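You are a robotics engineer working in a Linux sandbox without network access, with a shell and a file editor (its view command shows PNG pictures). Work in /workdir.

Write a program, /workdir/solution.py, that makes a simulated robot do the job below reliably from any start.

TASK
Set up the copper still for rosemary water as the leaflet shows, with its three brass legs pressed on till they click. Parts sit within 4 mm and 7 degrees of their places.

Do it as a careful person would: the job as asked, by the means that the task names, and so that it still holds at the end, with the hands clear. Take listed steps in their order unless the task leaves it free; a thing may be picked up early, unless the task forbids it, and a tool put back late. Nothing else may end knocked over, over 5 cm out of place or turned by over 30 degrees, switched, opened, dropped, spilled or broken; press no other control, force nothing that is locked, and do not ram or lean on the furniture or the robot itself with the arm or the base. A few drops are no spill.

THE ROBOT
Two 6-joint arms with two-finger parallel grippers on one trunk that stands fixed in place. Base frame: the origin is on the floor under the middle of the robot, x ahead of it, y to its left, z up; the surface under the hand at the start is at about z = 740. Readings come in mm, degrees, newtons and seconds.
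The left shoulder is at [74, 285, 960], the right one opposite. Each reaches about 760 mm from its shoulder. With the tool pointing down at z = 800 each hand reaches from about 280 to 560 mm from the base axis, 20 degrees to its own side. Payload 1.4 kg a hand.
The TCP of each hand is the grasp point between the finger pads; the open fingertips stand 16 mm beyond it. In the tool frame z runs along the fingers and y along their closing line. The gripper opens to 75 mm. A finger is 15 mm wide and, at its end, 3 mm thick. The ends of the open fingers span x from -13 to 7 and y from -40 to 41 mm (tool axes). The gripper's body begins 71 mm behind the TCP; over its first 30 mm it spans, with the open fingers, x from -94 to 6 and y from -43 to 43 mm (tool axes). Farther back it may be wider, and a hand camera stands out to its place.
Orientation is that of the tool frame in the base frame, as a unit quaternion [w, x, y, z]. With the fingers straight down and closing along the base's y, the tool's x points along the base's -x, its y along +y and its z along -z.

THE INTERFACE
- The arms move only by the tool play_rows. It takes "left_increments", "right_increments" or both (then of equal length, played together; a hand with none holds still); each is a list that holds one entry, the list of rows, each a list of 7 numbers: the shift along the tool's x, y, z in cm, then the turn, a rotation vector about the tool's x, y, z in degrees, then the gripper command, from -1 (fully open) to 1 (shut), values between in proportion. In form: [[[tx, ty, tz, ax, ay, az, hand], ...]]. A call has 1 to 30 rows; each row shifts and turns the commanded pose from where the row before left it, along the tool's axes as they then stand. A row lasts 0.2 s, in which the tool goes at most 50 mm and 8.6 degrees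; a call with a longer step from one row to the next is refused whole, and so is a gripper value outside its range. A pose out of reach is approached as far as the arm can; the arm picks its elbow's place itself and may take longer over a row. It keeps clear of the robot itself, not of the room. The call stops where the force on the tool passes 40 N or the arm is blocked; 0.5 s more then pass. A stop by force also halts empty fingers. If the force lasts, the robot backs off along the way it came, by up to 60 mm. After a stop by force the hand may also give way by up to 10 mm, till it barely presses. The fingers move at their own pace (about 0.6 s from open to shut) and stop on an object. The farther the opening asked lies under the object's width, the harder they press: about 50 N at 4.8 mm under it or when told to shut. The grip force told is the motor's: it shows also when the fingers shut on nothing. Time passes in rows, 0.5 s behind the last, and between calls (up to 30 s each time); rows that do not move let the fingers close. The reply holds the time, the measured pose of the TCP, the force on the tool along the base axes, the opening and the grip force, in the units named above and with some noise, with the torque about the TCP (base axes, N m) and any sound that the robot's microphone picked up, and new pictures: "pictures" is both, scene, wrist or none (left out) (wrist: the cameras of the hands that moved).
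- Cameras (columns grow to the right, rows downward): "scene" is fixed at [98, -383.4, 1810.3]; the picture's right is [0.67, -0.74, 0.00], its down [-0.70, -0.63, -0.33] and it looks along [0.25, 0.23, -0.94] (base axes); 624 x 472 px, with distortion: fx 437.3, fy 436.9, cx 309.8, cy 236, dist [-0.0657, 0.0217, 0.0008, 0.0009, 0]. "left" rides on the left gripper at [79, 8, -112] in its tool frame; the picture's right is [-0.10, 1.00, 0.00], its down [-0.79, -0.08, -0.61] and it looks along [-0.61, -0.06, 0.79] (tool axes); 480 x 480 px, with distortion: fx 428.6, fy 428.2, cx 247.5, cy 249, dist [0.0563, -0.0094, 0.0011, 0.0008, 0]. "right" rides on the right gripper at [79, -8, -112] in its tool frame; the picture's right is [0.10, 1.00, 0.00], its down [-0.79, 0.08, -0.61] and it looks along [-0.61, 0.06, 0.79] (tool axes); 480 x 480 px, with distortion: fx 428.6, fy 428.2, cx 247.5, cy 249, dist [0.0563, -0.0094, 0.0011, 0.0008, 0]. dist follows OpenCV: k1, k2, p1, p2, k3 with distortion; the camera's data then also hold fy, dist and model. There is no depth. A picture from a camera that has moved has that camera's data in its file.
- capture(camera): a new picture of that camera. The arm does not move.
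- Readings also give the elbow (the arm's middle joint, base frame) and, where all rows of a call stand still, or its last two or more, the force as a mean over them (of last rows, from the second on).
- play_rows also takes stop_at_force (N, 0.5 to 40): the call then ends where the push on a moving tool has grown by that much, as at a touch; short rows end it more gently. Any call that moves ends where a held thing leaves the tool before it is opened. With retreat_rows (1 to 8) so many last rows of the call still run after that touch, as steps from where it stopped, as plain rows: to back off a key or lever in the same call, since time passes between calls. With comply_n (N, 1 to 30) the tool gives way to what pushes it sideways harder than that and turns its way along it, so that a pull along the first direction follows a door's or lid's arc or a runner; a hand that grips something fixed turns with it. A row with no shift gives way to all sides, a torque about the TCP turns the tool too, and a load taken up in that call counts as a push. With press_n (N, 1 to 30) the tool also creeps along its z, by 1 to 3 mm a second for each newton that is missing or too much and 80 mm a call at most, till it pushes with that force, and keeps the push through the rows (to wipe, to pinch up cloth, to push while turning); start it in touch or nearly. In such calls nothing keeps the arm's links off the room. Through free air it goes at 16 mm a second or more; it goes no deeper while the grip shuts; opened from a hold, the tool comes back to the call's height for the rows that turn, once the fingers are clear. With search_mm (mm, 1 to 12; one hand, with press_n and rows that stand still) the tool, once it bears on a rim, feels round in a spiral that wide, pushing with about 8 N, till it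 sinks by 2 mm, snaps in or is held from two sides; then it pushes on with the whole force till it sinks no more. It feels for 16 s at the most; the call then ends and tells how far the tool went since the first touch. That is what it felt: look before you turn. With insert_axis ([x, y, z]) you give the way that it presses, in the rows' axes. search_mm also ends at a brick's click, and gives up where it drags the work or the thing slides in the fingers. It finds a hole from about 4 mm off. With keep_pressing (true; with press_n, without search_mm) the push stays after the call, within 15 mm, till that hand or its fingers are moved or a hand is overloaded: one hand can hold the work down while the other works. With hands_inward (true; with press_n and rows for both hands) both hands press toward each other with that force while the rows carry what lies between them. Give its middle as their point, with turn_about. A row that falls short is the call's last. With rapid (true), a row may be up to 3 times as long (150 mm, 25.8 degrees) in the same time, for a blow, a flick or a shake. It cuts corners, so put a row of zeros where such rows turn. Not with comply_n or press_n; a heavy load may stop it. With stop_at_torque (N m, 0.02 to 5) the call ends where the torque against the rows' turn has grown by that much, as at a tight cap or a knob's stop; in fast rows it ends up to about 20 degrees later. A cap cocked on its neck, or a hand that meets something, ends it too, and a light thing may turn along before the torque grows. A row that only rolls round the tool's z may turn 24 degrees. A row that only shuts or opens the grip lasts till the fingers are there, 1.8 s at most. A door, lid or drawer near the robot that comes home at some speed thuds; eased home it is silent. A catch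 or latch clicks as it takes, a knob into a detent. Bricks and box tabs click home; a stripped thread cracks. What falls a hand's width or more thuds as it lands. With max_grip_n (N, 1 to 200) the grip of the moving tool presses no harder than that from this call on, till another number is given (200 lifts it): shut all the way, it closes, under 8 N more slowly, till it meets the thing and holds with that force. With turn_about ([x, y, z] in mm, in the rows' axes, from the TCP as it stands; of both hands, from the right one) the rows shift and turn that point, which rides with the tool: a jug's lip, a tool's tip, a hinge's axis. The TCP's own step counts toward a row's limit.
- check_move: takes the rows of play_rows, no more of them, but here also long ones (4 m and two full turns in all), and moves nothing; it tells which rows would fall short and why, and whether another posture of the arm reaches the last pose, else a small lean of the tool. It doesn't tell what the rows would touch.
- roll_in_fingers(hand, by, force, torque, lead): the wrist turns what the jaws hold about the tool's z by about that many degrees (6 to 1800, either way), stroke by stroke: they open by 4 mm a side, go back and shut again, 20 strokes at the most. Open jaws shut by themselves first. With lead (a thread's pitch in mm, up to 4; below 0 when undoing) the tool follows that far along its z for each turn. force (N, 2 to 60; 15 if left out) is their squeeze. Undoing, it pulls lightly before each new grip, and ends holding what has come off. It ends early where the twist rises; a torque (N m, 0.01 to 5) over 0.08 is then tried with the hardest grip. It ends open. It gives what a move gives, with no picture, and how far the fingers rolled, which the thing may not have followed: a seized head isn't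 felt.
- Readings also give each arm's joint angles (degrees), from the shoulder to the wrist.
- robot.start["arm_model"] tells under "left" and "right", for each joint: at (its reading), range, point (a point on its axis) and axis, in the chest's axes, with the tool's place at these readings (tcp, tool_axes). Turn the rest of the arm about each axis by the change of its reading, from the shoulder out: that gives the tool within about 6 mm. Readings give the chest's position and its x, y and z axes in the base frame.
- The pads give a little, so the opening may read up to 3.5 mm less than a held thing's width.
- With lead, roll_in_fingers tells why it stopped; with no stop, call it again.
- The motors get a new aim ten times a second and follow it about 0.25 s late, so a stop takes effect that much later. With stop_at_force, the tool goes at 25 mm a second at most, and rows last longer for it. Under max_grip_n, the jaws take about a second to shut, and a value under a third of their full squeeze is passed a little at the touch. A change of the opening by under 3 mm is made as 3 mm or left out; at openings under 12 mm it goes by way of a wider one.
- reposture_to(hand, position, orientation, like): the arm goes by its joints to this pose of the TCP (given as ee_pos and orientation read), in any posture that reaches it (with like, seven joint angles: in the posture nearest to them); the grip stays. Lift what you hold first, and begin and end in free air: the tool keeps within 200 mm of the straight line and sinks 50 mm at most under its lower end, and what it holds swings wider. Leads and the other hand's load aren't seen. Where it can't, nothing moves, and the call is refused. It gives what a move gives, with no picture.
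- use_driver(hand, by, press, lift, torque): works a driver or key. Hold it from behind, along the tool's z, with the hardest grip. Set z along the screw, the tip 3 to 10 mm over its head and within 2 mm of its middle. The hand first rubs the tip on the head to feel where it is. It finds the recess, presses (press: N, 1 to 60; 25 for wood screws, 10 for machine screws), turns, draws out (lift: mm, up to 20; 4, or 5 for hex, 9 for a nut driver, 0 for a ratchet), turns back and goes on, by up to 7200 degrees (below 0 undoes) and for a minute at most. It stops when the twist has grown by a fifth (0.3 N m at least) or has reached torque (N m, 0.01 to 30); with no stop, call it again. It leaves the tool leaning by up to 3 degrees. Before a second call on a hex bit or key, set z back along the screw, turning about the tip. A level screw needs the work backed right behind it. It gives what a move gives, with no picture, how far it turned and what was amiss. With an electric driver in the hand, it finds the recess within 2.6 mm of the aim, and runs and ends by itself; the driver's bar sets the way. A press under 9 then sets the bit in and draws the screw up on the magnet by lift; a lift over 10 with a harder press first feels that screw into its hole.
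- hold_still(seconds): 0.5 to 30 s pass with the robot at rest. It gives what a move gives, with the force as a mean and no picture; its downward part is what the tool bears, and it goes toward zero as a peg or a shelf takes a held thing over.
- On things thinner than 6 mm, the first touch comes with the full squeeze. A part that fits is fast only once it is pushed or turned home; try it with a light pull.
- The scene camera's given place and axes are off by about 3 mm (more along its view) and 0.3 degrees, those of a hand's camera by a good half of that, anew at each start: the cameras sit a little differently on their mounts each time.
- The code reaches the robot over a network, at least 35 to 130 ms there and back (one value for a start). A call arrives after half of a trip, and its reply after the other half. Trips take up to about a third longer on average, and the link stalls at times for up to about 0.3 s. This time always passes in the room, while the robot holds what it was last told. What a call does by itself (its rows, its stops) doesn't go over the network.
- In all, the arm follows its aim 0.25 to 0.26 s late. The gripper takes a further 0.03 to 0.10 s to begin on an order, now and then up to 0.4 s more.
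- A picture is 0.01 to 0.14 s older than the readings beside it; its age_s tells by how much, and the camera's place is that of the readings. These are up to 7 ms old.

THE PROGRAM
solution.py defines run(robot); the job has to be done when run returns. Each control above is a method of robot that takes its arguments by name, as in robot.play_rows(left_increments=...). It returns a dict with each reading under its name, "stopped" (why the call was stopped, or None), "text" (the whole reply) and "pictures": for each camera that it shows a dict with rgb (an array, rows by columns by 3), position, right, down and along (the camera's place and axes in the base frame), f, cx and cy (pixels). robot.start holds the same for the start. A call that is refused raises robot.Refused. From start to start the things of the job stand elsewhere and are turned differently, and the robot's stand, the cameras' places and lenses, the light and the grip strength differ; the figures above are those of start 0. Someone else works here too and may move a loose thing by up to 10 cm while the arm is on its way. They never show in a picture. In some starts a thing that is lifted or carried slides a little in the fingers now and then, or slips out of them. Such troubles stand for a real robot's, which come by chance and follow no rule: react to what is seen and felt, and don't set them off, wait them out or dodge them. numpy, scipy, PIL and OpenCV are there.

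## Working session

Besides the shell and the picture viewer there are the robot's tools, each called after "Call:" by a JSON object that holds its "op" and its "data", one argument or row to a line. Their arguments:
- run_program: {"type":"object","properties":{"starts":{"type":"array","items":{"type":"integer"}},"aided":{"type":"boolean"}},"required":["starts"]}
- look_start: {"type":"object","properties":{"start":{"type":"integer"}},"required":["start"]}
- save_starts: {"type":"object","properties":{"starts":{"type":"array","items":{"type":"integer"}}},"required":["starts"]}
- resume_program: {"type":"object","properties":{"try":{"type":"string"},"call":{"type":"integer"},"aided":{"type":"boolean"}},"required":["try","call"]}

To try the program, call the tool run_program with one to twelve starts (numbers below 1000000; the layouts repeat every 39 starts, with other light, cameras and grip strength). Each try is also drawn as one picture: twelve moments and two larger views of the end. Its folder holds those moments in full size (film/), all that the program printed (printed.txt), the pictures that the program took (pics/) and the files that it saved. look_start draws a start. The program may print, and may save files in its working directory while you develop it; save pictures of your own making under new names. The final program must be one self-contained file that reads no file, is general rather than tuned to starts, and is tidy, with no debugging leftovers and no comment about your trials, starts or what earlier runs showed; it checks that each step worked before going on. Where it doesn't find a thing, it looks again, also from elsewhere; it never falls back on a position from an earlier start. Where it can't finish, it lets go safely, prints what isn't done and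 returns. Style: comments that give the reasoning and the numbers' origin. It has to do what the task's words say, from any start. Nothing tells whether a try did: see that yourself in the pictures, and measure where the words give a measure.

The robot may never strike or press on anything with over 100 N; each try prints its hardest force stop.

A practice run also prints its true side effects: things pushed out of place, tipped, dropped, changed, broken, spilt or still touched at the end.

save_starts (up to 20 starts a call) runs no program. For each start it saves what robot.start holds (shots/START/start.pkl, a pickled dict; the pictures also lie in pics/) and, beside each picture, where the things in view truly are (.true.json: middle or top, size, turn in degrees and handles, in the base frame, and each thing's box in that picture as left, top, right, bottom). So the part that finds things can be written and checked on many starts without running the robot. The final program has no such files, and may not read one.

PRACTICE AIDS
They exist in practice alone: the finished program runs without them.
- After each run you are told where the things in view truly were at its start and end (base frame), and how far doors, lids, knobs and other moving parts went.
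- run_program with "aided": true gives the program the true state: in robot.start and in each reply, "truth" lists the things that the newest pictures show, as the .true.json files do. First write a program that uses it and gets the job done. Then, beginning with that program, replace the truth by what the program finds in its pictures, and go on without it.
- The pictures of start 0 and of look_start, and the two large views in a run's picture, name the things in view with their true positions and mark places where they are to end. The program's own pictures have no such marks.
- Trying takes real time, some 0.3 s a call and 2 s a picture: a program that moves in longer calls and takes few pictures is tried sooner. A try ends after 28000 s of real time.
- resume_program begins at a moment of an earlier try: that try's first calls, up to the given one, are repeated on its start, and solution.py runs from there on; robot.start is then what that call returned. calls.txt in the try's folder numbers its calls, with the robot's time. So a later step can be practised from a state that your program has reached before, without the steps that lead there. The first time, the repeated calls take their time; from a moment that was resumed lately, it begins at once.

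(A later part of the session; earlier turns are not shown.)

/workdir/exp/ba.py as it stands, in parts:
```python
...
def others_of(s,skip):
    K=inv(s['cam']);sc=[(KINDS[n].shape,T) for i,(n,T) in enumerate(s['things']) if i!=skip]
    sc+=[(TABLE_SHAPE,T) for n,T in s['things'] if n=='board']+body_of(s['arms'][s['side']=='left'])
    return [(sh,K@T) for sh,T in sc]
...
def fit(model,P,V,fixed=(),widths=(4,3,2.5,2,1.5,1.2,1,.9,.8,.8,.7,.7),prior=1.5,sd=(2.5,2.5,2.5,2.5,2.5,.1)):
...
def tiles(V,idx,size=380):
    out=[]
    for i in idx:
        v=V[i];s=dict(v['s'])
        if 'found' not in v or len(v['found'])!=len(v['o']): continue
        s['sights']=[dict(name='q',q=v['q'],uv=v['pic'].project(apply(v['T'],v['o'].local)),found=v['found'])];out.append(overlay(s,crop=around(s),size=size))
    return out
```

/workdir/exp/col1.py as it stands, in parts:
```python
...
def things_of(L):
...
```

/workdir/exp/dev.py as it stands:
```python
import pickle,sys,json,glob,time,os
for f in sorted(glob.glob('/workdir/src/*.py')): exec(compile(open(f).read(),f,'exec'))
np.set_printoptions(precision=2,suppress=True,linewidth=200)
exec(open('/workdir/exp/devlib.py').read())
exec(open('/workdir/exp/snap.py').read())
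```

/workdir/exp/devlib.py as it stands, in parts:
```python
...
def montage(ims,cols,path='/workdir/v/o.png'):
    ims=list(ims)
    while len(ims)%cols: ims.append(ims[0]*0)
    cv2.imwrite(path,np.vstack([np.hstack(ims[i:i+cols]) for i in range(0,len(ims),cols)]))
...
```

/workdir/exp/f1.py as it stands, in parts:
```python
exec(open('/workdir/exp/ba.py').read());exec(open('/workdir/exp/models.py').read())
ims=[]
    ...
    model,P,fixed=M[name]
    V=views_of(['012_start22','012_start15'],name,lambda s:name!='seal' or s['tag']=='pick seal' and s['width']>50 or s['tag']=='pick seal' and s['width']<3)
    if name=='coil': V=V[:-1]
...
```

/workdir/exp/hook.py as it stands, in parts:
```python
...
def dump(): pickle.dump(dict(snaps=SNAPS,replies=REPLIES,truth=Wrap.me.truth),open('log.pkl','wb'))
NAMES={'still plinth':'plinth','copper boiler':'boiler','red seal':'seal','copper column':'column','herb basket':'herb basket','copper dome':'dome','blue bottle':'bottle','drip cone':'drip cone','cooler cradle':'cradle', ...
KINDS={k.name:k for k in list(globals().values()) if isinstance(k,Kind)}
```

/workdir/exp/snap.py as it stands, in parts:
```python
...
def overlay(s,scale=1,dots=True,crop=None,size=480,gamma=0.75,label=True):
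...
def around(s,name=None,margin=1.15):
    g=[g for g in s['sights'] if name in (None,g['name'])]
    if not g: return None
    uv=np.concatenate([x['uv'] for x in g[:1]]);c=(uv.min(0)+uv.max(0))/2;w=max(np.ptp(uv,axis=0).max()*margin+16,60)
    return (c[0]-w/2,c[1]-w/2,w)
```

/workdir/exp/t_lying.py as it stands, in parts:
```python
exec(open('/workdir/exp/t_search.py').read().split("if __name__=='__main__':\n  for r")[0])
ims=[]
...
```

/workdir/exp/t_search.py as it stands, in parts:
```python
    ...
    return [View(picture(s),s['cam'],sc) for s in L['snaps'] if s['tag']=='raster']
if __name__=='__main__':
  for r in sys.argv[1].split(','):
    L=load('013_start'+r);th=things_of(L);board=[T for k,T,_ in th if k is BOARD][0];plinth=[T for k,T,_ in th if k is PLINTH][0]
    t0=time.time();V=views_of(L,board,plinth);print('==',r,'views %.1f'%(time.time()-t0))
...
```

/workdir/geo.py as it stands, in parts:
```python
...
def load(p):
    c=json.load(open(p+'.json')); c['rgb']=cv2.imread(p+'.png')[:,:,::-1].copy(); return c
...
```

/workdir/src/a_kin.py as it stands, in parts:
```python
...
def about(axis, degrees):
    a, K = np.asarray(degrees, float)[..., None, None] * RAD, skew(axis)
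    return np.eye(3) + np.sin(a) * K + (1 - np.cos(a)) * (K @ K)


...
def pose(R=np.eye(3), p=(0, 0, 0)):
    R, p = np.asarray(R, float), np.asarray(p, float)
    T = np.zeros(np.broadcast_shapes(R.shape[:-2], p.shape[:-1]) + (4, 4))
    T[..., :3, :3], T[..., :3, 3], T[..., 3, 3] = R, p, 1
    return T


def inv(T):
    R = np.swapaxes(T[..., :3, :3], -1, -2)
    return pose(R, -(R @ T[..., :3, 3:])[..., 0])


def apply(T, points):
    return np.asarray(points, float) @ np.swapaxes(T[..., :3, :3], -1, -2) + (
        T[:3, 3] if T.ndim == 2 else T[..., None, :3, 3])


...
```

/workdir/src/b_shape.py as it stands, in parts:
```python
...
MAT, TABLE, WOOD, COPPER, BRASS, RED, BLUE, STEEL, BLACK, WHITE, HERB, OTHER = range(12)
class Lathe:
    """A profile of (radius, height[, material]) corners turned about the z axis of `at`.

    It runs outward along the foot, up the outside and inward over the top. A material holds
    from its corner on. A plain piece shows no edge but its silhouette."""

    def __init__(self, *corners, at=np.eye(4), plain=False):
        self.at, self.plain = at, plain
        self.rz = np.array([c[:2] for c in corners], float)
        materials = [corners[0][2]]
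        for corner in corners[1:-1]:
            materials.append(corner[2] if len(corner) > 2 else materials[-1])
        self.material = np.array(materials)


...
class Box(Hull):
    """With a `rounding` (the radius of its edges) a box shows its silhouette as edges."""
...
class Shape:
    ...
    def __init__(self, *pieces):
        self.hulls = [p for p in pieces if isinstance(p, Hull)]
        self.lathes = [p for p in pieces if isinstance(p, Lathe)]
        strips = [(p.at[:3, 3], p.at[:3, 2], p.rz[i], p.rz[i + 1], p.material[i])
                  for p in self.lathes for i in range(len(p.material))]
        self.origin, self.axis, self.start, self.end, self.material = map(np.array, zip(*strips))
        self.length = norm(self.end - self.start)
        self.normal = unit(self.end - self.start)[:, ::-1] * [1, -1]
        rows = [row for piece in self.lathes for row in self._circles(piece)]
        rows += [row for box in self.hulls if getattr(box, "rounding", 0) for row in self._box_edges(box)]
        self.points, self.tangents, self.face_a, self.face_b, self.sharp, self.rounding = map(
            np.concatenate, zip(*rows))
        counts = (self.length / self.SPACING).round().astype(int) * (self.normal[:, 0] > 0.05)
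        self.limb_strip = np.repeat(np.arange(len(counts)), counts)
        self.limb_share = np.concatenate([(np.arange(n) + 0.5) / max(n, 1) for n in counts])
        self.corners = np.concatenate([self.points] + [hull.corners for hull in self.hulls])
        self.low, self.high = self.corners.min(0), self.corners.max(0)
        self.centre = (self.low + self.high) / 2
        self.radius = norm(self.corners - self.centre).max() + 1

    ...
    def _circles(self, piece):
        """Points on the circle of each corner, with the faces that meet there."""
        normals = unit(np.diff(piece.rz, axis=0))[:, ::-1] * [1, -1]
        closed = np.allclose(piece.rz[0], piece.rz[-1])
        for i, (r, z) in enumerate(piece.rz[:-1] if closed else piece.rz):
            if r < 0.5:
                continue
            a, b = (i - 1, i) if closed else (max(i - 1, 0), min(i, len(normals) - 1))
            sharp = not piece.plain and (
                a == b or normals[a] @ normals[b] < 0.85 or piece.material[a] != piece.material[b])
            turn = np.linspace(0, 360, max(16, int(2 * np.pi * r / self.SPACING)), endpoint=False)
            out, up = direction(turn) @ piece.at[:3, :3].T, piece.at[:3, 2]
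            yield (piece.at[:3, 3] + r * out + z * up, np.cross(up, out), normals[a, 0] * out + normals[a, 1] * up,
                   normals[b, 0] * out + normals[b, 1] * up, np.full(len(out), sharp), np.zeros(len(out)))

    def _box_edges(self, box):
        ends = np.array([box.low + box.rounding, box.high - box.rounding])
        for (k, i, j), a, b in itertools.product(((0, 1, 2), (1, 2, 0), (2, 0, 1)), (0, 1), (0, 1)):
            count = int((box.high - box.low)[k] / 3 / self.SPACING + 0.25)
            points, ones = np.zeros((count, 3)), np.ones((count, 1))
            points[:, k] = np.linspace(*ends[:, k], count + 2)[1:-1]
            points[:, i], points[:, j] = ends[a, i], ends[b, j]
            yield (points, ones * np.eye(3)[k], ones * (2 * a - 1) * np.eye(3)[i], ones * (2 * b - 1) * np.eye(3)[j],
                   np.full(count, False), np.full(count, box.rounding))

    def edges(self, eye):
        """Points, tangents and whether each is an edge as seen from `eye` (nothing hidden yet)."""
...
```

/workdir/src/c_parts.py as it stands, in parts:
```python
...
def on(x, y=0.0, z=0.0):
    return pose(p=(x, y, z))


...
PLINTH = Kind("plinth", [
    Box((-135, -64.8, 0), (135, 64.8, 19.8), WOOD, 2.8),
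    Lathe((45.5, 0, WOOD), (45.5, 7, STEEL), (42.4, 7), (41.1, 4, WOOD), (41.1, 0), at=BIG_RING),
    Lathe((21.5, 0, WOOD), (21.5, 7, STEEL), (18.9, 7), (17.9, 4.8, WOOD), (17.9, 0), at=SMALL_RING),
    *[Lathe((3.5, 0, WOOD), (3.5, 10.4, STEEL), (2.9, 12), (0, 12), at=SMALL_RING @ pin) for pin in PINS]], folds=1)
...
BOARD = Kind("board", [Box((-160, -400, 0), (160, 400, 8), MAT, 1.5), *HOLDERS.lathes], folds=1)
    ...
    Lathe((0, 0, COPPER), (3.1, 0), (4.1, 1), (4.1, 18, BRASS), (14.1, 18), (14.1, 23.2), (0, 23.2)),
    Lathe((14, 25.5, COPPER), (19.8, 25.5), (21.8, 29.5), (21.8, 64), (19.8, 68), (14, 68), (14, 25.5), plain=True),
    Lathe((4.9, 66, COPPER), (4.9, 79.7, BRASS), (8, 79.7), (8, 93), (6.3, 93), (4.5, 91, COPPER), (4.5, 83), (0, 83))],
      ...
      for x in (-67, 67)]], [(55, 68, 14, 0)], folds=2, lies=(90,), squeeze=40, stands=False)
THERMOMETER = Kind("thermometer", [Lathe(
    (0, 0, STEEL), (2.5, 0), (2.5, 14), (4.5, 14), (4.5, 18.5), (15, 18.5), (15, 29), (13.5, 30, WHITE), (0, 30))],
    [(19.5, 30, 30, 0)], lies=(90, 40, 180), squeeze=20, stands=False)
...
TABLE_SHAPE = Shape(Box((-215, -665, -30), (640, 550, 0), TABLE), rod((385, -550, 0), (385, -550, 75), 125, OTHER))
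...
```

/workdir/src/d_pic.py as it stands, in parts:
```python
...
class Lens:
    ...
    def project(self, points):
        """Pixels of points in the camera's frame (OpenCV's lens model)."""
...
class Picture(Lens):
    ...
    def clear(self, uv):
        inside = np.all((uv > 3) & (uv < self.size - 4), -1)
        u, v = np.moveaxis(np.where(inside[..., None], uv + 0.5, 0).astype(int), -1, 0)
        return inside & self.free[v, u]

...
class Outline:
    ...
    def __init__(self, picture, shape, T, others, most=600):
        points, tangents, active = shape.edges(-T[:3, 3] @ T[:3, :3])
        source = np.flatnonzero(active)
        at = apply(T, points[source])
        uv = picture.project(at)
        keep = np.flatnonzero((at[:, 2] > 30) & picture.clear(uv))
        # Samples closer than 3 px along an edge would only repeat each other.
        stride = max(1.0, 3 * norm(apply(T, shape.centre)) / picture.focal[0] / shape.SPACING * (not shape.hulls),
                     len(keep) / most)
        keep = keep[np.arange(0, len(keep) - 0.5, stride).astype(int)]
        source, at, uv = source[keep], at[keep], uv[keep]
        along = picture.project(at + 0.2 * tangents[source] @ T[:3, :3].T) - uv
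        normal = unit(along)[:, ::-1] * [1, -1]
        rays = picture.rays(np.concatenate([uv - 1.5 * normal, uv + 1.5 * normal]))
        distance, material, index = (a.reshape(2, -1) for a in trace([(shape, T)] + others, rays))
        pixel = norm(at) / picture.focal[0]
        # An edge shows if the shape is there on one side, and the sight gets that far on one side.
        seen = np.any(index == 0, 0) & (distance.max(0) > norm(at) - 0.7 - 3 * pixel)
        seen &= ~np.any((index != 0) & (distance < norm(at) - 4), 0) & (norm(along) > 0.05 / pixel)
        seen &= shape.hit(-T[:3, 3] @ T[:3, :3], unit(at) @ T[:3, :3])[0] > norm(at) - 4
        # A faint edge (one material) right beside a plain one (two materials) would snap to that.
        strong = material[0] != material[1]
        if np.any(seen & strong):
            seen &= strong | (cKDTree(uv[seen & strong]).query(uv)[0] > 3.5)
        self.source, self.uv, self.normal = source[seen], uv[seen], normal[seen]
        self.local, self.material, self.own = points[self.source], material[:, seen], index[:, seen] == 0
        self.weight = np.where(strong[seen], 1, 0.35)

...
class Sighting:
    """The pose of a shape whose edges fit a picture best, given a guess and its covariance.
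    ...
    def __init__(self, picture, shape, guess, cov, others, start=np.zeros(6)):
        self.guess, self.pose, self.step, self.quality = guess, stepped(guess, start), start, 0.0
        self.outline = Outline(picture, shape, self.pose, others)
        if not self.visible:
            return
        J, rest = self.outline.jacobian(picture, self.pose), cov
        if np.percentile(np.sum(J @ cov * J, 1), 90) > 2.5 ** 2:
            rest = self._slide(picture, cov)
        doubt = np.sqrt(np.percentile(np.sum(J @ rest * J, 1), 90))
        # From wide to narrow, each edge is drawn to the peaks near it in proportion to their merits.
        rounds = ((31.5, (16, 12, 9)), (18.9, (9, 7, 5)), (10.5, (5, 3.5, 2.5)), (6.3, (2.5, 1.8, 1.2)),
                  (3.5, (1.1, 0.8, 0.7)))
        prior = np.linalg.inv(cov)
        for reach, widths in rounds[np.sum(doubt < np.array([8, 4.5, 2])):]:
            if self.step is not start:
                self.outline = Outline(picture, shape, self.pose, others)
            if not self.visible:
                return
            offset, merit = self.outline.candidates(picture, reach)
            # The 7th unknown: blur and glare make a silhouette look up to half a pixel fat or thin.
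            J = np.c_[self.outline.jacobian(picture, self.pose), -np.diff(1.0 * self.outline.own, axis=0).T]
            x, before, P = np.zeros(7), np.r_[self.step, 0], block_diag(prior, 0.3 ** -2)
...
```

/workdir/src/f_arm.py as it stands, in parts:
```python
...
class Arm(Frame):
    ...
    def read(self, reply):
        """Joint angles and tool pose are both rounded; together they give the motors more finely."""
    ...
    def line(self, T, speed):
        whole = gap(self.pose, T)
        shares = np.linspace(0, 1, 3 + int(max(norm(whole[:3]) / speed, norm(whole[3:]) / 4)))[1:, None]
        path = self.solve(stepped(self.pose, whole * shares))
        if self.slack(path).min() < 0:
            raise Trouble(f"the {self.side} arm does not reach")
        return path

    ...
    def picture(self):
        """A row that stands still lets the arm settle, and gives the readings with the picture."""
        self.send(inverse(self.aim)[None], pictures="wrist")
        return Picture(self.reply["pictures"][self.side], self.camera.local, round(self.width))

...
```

```bash
cd /workdir; python - <<'E'
s=open('src/b_shape.py').read()
s=s.replace('''    from its corner on. A plain piece shows no edge but its silhouette."""

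    def __init__(self, *corners, at=np.eye(4), plain=False):
        self.at, self.plain = at, plain
''','''    from its corner on. A plain piece shows no edge but its silhouette; `trust` weighs its edges."""

    def __init__(self, *corners, at=np.eye(4), plain=False, trust=1.0):
        self.at, self.plain, self.trust = at, plain, trust
''')
s=s.replace('''p.rz[i], p.rz[i + 1], p.material[i])
                  for p in self.lathes for i in range(len(p.material))]
        self.origin, self.axis, self.start, self.end, self.material = map(np.array, zip(*strips))''','''p.rz[i], p.rz[i + 1], p.material[i], p.trust)
                  for p in self.lathes for i in range(len(p.material))]
        self.origin, self.axis, self.start, self.end, self.material, strip_trust = map(np.array, zip(*strips))''')
s=s.replace('''self.sharp, self.rounding = map(
''','''self.sharp, self.rounding, trust = map(
''')
s=s.replace('''        self.corners = np.concatenate([self.points] +''','''        self.trust = np.r_[trust, np.tile(strip_trust[self.limb_strip], 2)]
        self.corners = np.concatenate([self.points] +''')
s=s.replace('''np.full(len(out), sharp), np.zeros(len(out)))''','''np.full(len(out), sharp), np.zeros(len(out)),
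                   np.full(len(out), piece.trust))''')
s=s.replace('''np.full(count, False), np.full(count, box.rounding))''','''np.full(count, False), np.full(count, box.rounding), np.ones(count))''')
open('src/b_shape.py','w').write(s)
s=open('src/d_pic.py').read()
s=s.replace("self.weight = np.where(strong[seen], 1, 0.35)","self.weight = np.where(strong[seen], 1, 0.35) * shape.trust[self.source]")
s=s.replace("        doubt = np.sqrt(np.percentile(np.sum(J @ rest * J, 1), 90))\n","        self.doubt = np.sqrt(np.percentile(np.sum(J @ rest * J, 1), 90))\n").replace("np.sum(doubt < np.array","np.sum(self.doubt < np.array")
open('src/d_pic.py','w').write(s)
s=open('src/c_parts.py').read()
s=s.replace("(14, 68), (14, 25.5), plain=True)","(14, 68), (14, 25.5), plain=True, trust=0.15)")
open('src/c_parts.py','w').write(s)
E
cat > exp/f2.py <<'E'
exec(open('/workdir/exp/ba.py').read());exec(open('/workdir/exp/t_search.py').read().split("if __name__=='__main__':\n  for r")[0])
def thermo(rs,zc,rc,zd,rd,zt,rw): return Shape(Lathe((0,0,STEEL),(rs,0),(rs,zc),(rc,zc),(rc,zd),(rd,zd),(rd,zt),(rw,30,WHITE),(0,30)))
def board(x1,y1,i1,o1,t1,x2,y2,i2,o2,t2,x3,y3,i3,o3,t3,i0,o0,t0,hx,hy):
    return Shape(Box((-hx,-hy,0),(hx,hy,8),MAT,1.5),*[Lathe((o,8,MAT),(o,t),(i,t),(i,8),at=on(x,y)) for x,y,i,o,t in ((-105,67,i0,o0,t0),(-105,-67,i0,o0,t0),(x1,y1,i1,o1,t1),(x2,y2,i2,o2,t2),(x3,y3,i3,o3,t3))])
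VT=[];ims=[]
for r in '1,3,7,12,14,23,27,30,35,36,38'.split(','):
    L=load('013_start'+r);th=things_of(L);B=[T for k,T,_ in th if k is BOARD][0];plinth=[T for k,T,_ in th if k is PLINTH][0]
    S=[s for s in L['snaps'] if s['tag']=='raster']
    if r in('35','3','23'):
      for s in S:
        pic=picture(s);x,y=np.meshgrid(np.arange(-170,70,.5),np.arange(-410,-170,.5));p=apply(inv(s['cam'])@B,np.stack([x,y,x*0+20],-1));uv=pic.project(p)
        if pic.clear(uv).mean()>0.6:
            im=cv2.remap(raw(s),uv.astype(np.float32),None,cv2.INTER_CUBIC);im=(255*(im/255)**.6).astype(np.uint8)
            for g in range(-150,70,50): cv2.line(im,((g+170)*2,0),((g+170)*2,480),(0,0,255),1)
            for g in range(-400,-170,50): cv2.line(im,(0,(g+410)*2),(480,(g+410)*2),(0,0,255),1)
            ims.append(im);break
    t=[t for t in L['truth'] if t['name']=='dial thermometer'][0]
    if t['tilt']>1 and r!='27': continue
    R=np.eye(3) if r!='27' else about(Z,148+90)@about(X,90);T=pose(R,t['centre']-R@[0,0,15])
    for s in S:
        pic=picture(s);C=inv(s['cam']);others=[(k.shape,C@U) for k,U,_ in th if k is not THERMOMETER]+[(TABLE_SHAPE,C@B)]
        F=Sighting(pic,THERMOMETER.shape,C@T,np.diag([2,2,1,1,1,.1])**2,others)
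        if F.quality>0.4: VT.append(dict(s=s,pic=pic,T0=F.pose,T=F.pose,others=others))
montage(ims,3)
L=load('012_start22');T=None
for s in L['snaps']:
    if s['tag']=='pick thermometer':
        pic=picture(s);C=inv(s['cam']);i=[n for n,_ in s['things']].index('thermometer');others=others_of(s,i);c=np.array([t for t in L['truth'] if t['name']=='dial thermometer'][0]['centre'])
        F=max([Sighting(pic,THERMOMETER.shape,C@pose(R,c-R@[0,0,15]),np.diag([2,2,2,8,8,.1])**2,others) for R in about(Z,np.arange(0,360,20))@about(X,90)],key=lambda F:F.quality)
        print(s['n'],F.quality)
        if F.quality>0.35: VT.append(dict(s=s,pic=pic,T0=F.pose,T=F.pose,others=others))
print(len(VT));fit(thermo,dict(rs=2.5,zc=14,rc=4.5,zd=18.5,rd=15,zt=29,rw=13.5),VT,sd=(1.5,1.5,1.5,2,2,.1))
montage(tiles(VT,list(range(len(VT)))[-12:],260),6,'/workdir/v/o2.png')
E
python exp/f2.py; python -c "
import cv2,numpy as np
a,b=cv2.imread('/workdir/v/o.png'),cv2.imread('/workdir/v/o2.png');a=np.pad(a,((0,0),(0,b.shape[1]-a.shape[1]),(0,0)));cv2.imwrite('/workdir/v/o.png',np.vstack([a,b]))"
```

```text
531 0.6371222976998688
533 0.6342963137246417
536 0.5366279237704205
538 0.6234358863021695
540 0.7641921756977775
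542 0.7190445014830095
544 0.4982589695302106
24
dict(rs=2.2,zc=12.9,rc=5.0,zd=17.5,rd=13.4,zt=30.0,rw=13.3) weak: [] q [0.64 0.72 0.75 0.9 ] fat -0.02 range bias 0.07
```

View /workdir/v/o.png

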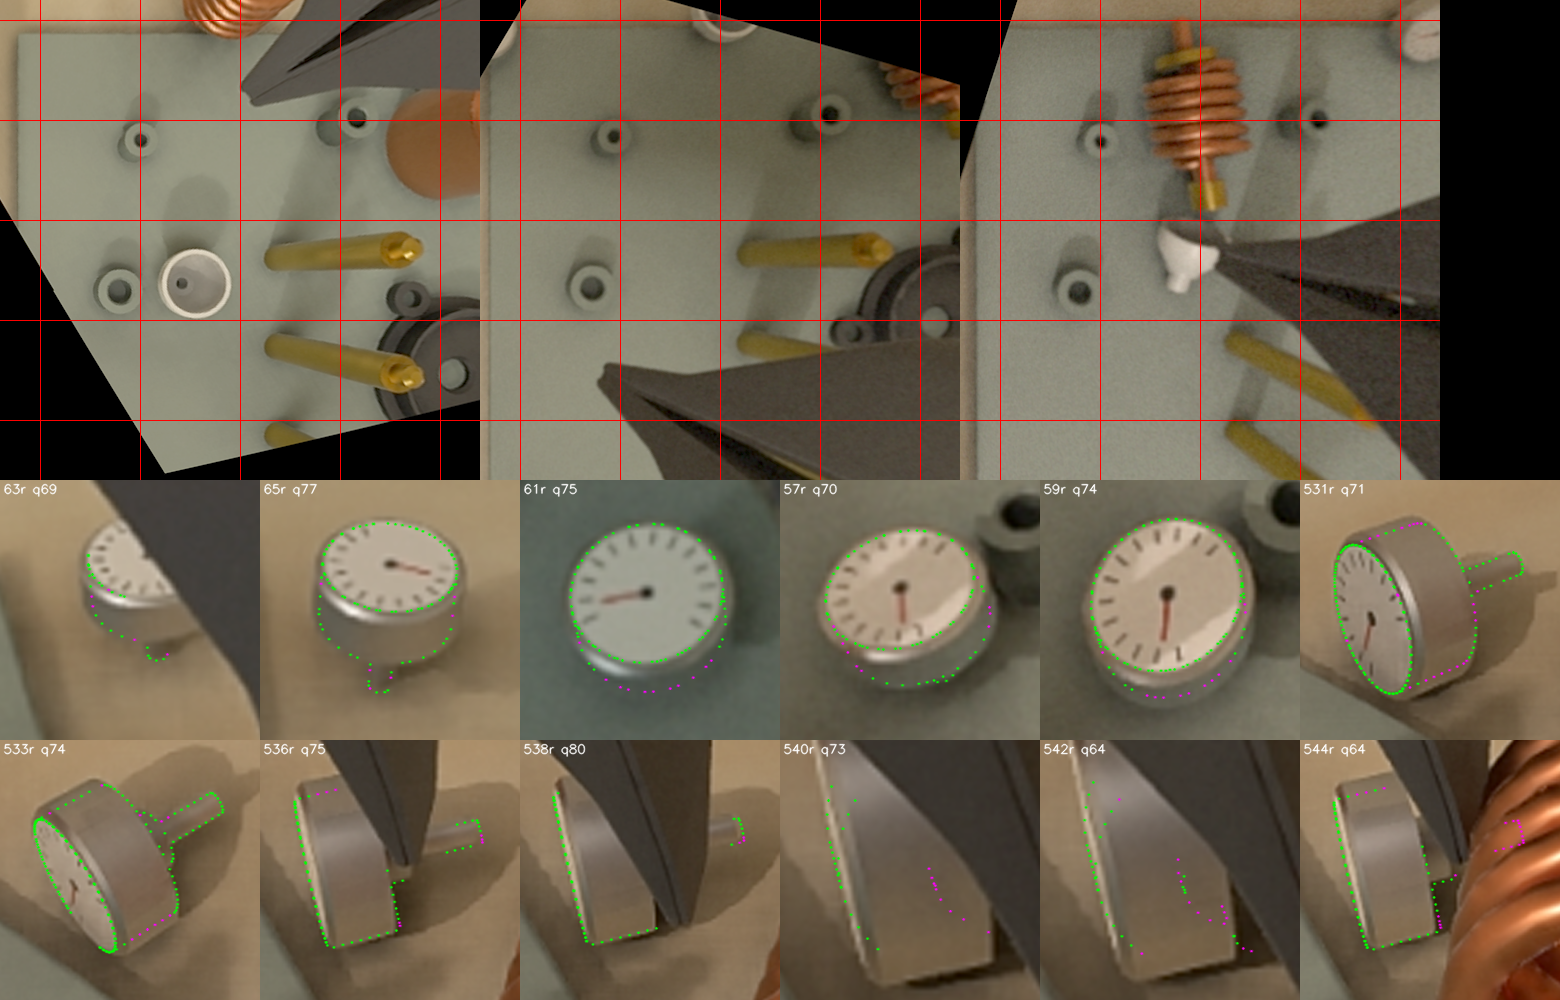

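```bash
cd /workdir; sed -i 's/rd=15,zt=29,rw=13.5),VT,/rd=15,zt=28.5,rw=13.4),VT,("rd","zt"),/' exp/f2.py; python exp/f2.py | tail -1; cat > /tmp/a.py <<'E'
exec(open('/workdir/exp/dev.py').read())
ims=[]
for r in ('012_start22','012_start15'):
  L=load(r)
  for s in L['snaps']:
    for name in ('seal','bottle'):
      g=[g for g in s['sights'] if g['name']==name]
      if g and (s['width']>60 or s['width']<3 or name=='bottle') and np.ptp(g[0]['uv'],axis=0).max()>80: ims.append((name,overlay(s,dots=False,crop=around(s,name),size=260,gamma=0.6)))
a=[i for n,i in ims if n=='seal'];b=[i for n,i in ims if n=='bottle'];print(len(a),len(b))
montage(a[:6]+b[::2][:6],6)
a,b=cv2.imread('/workdir/v/o.png'),cv2.imread('/workdir/v/o2.png');cv2.imwrite('/workdir/v/o.png',np.vstack([a,b[:260]]))
E
python /tmp/a.py
```

```text
dict(rs=2.3,zc=13.5,rc=5.9,zd=18.3,rd=15.0,zt=28.5,rw=13.4) weak: [] q [0.54 0.69 0.74 0.85] fat -0.15 range bias 0.40
22 30
```

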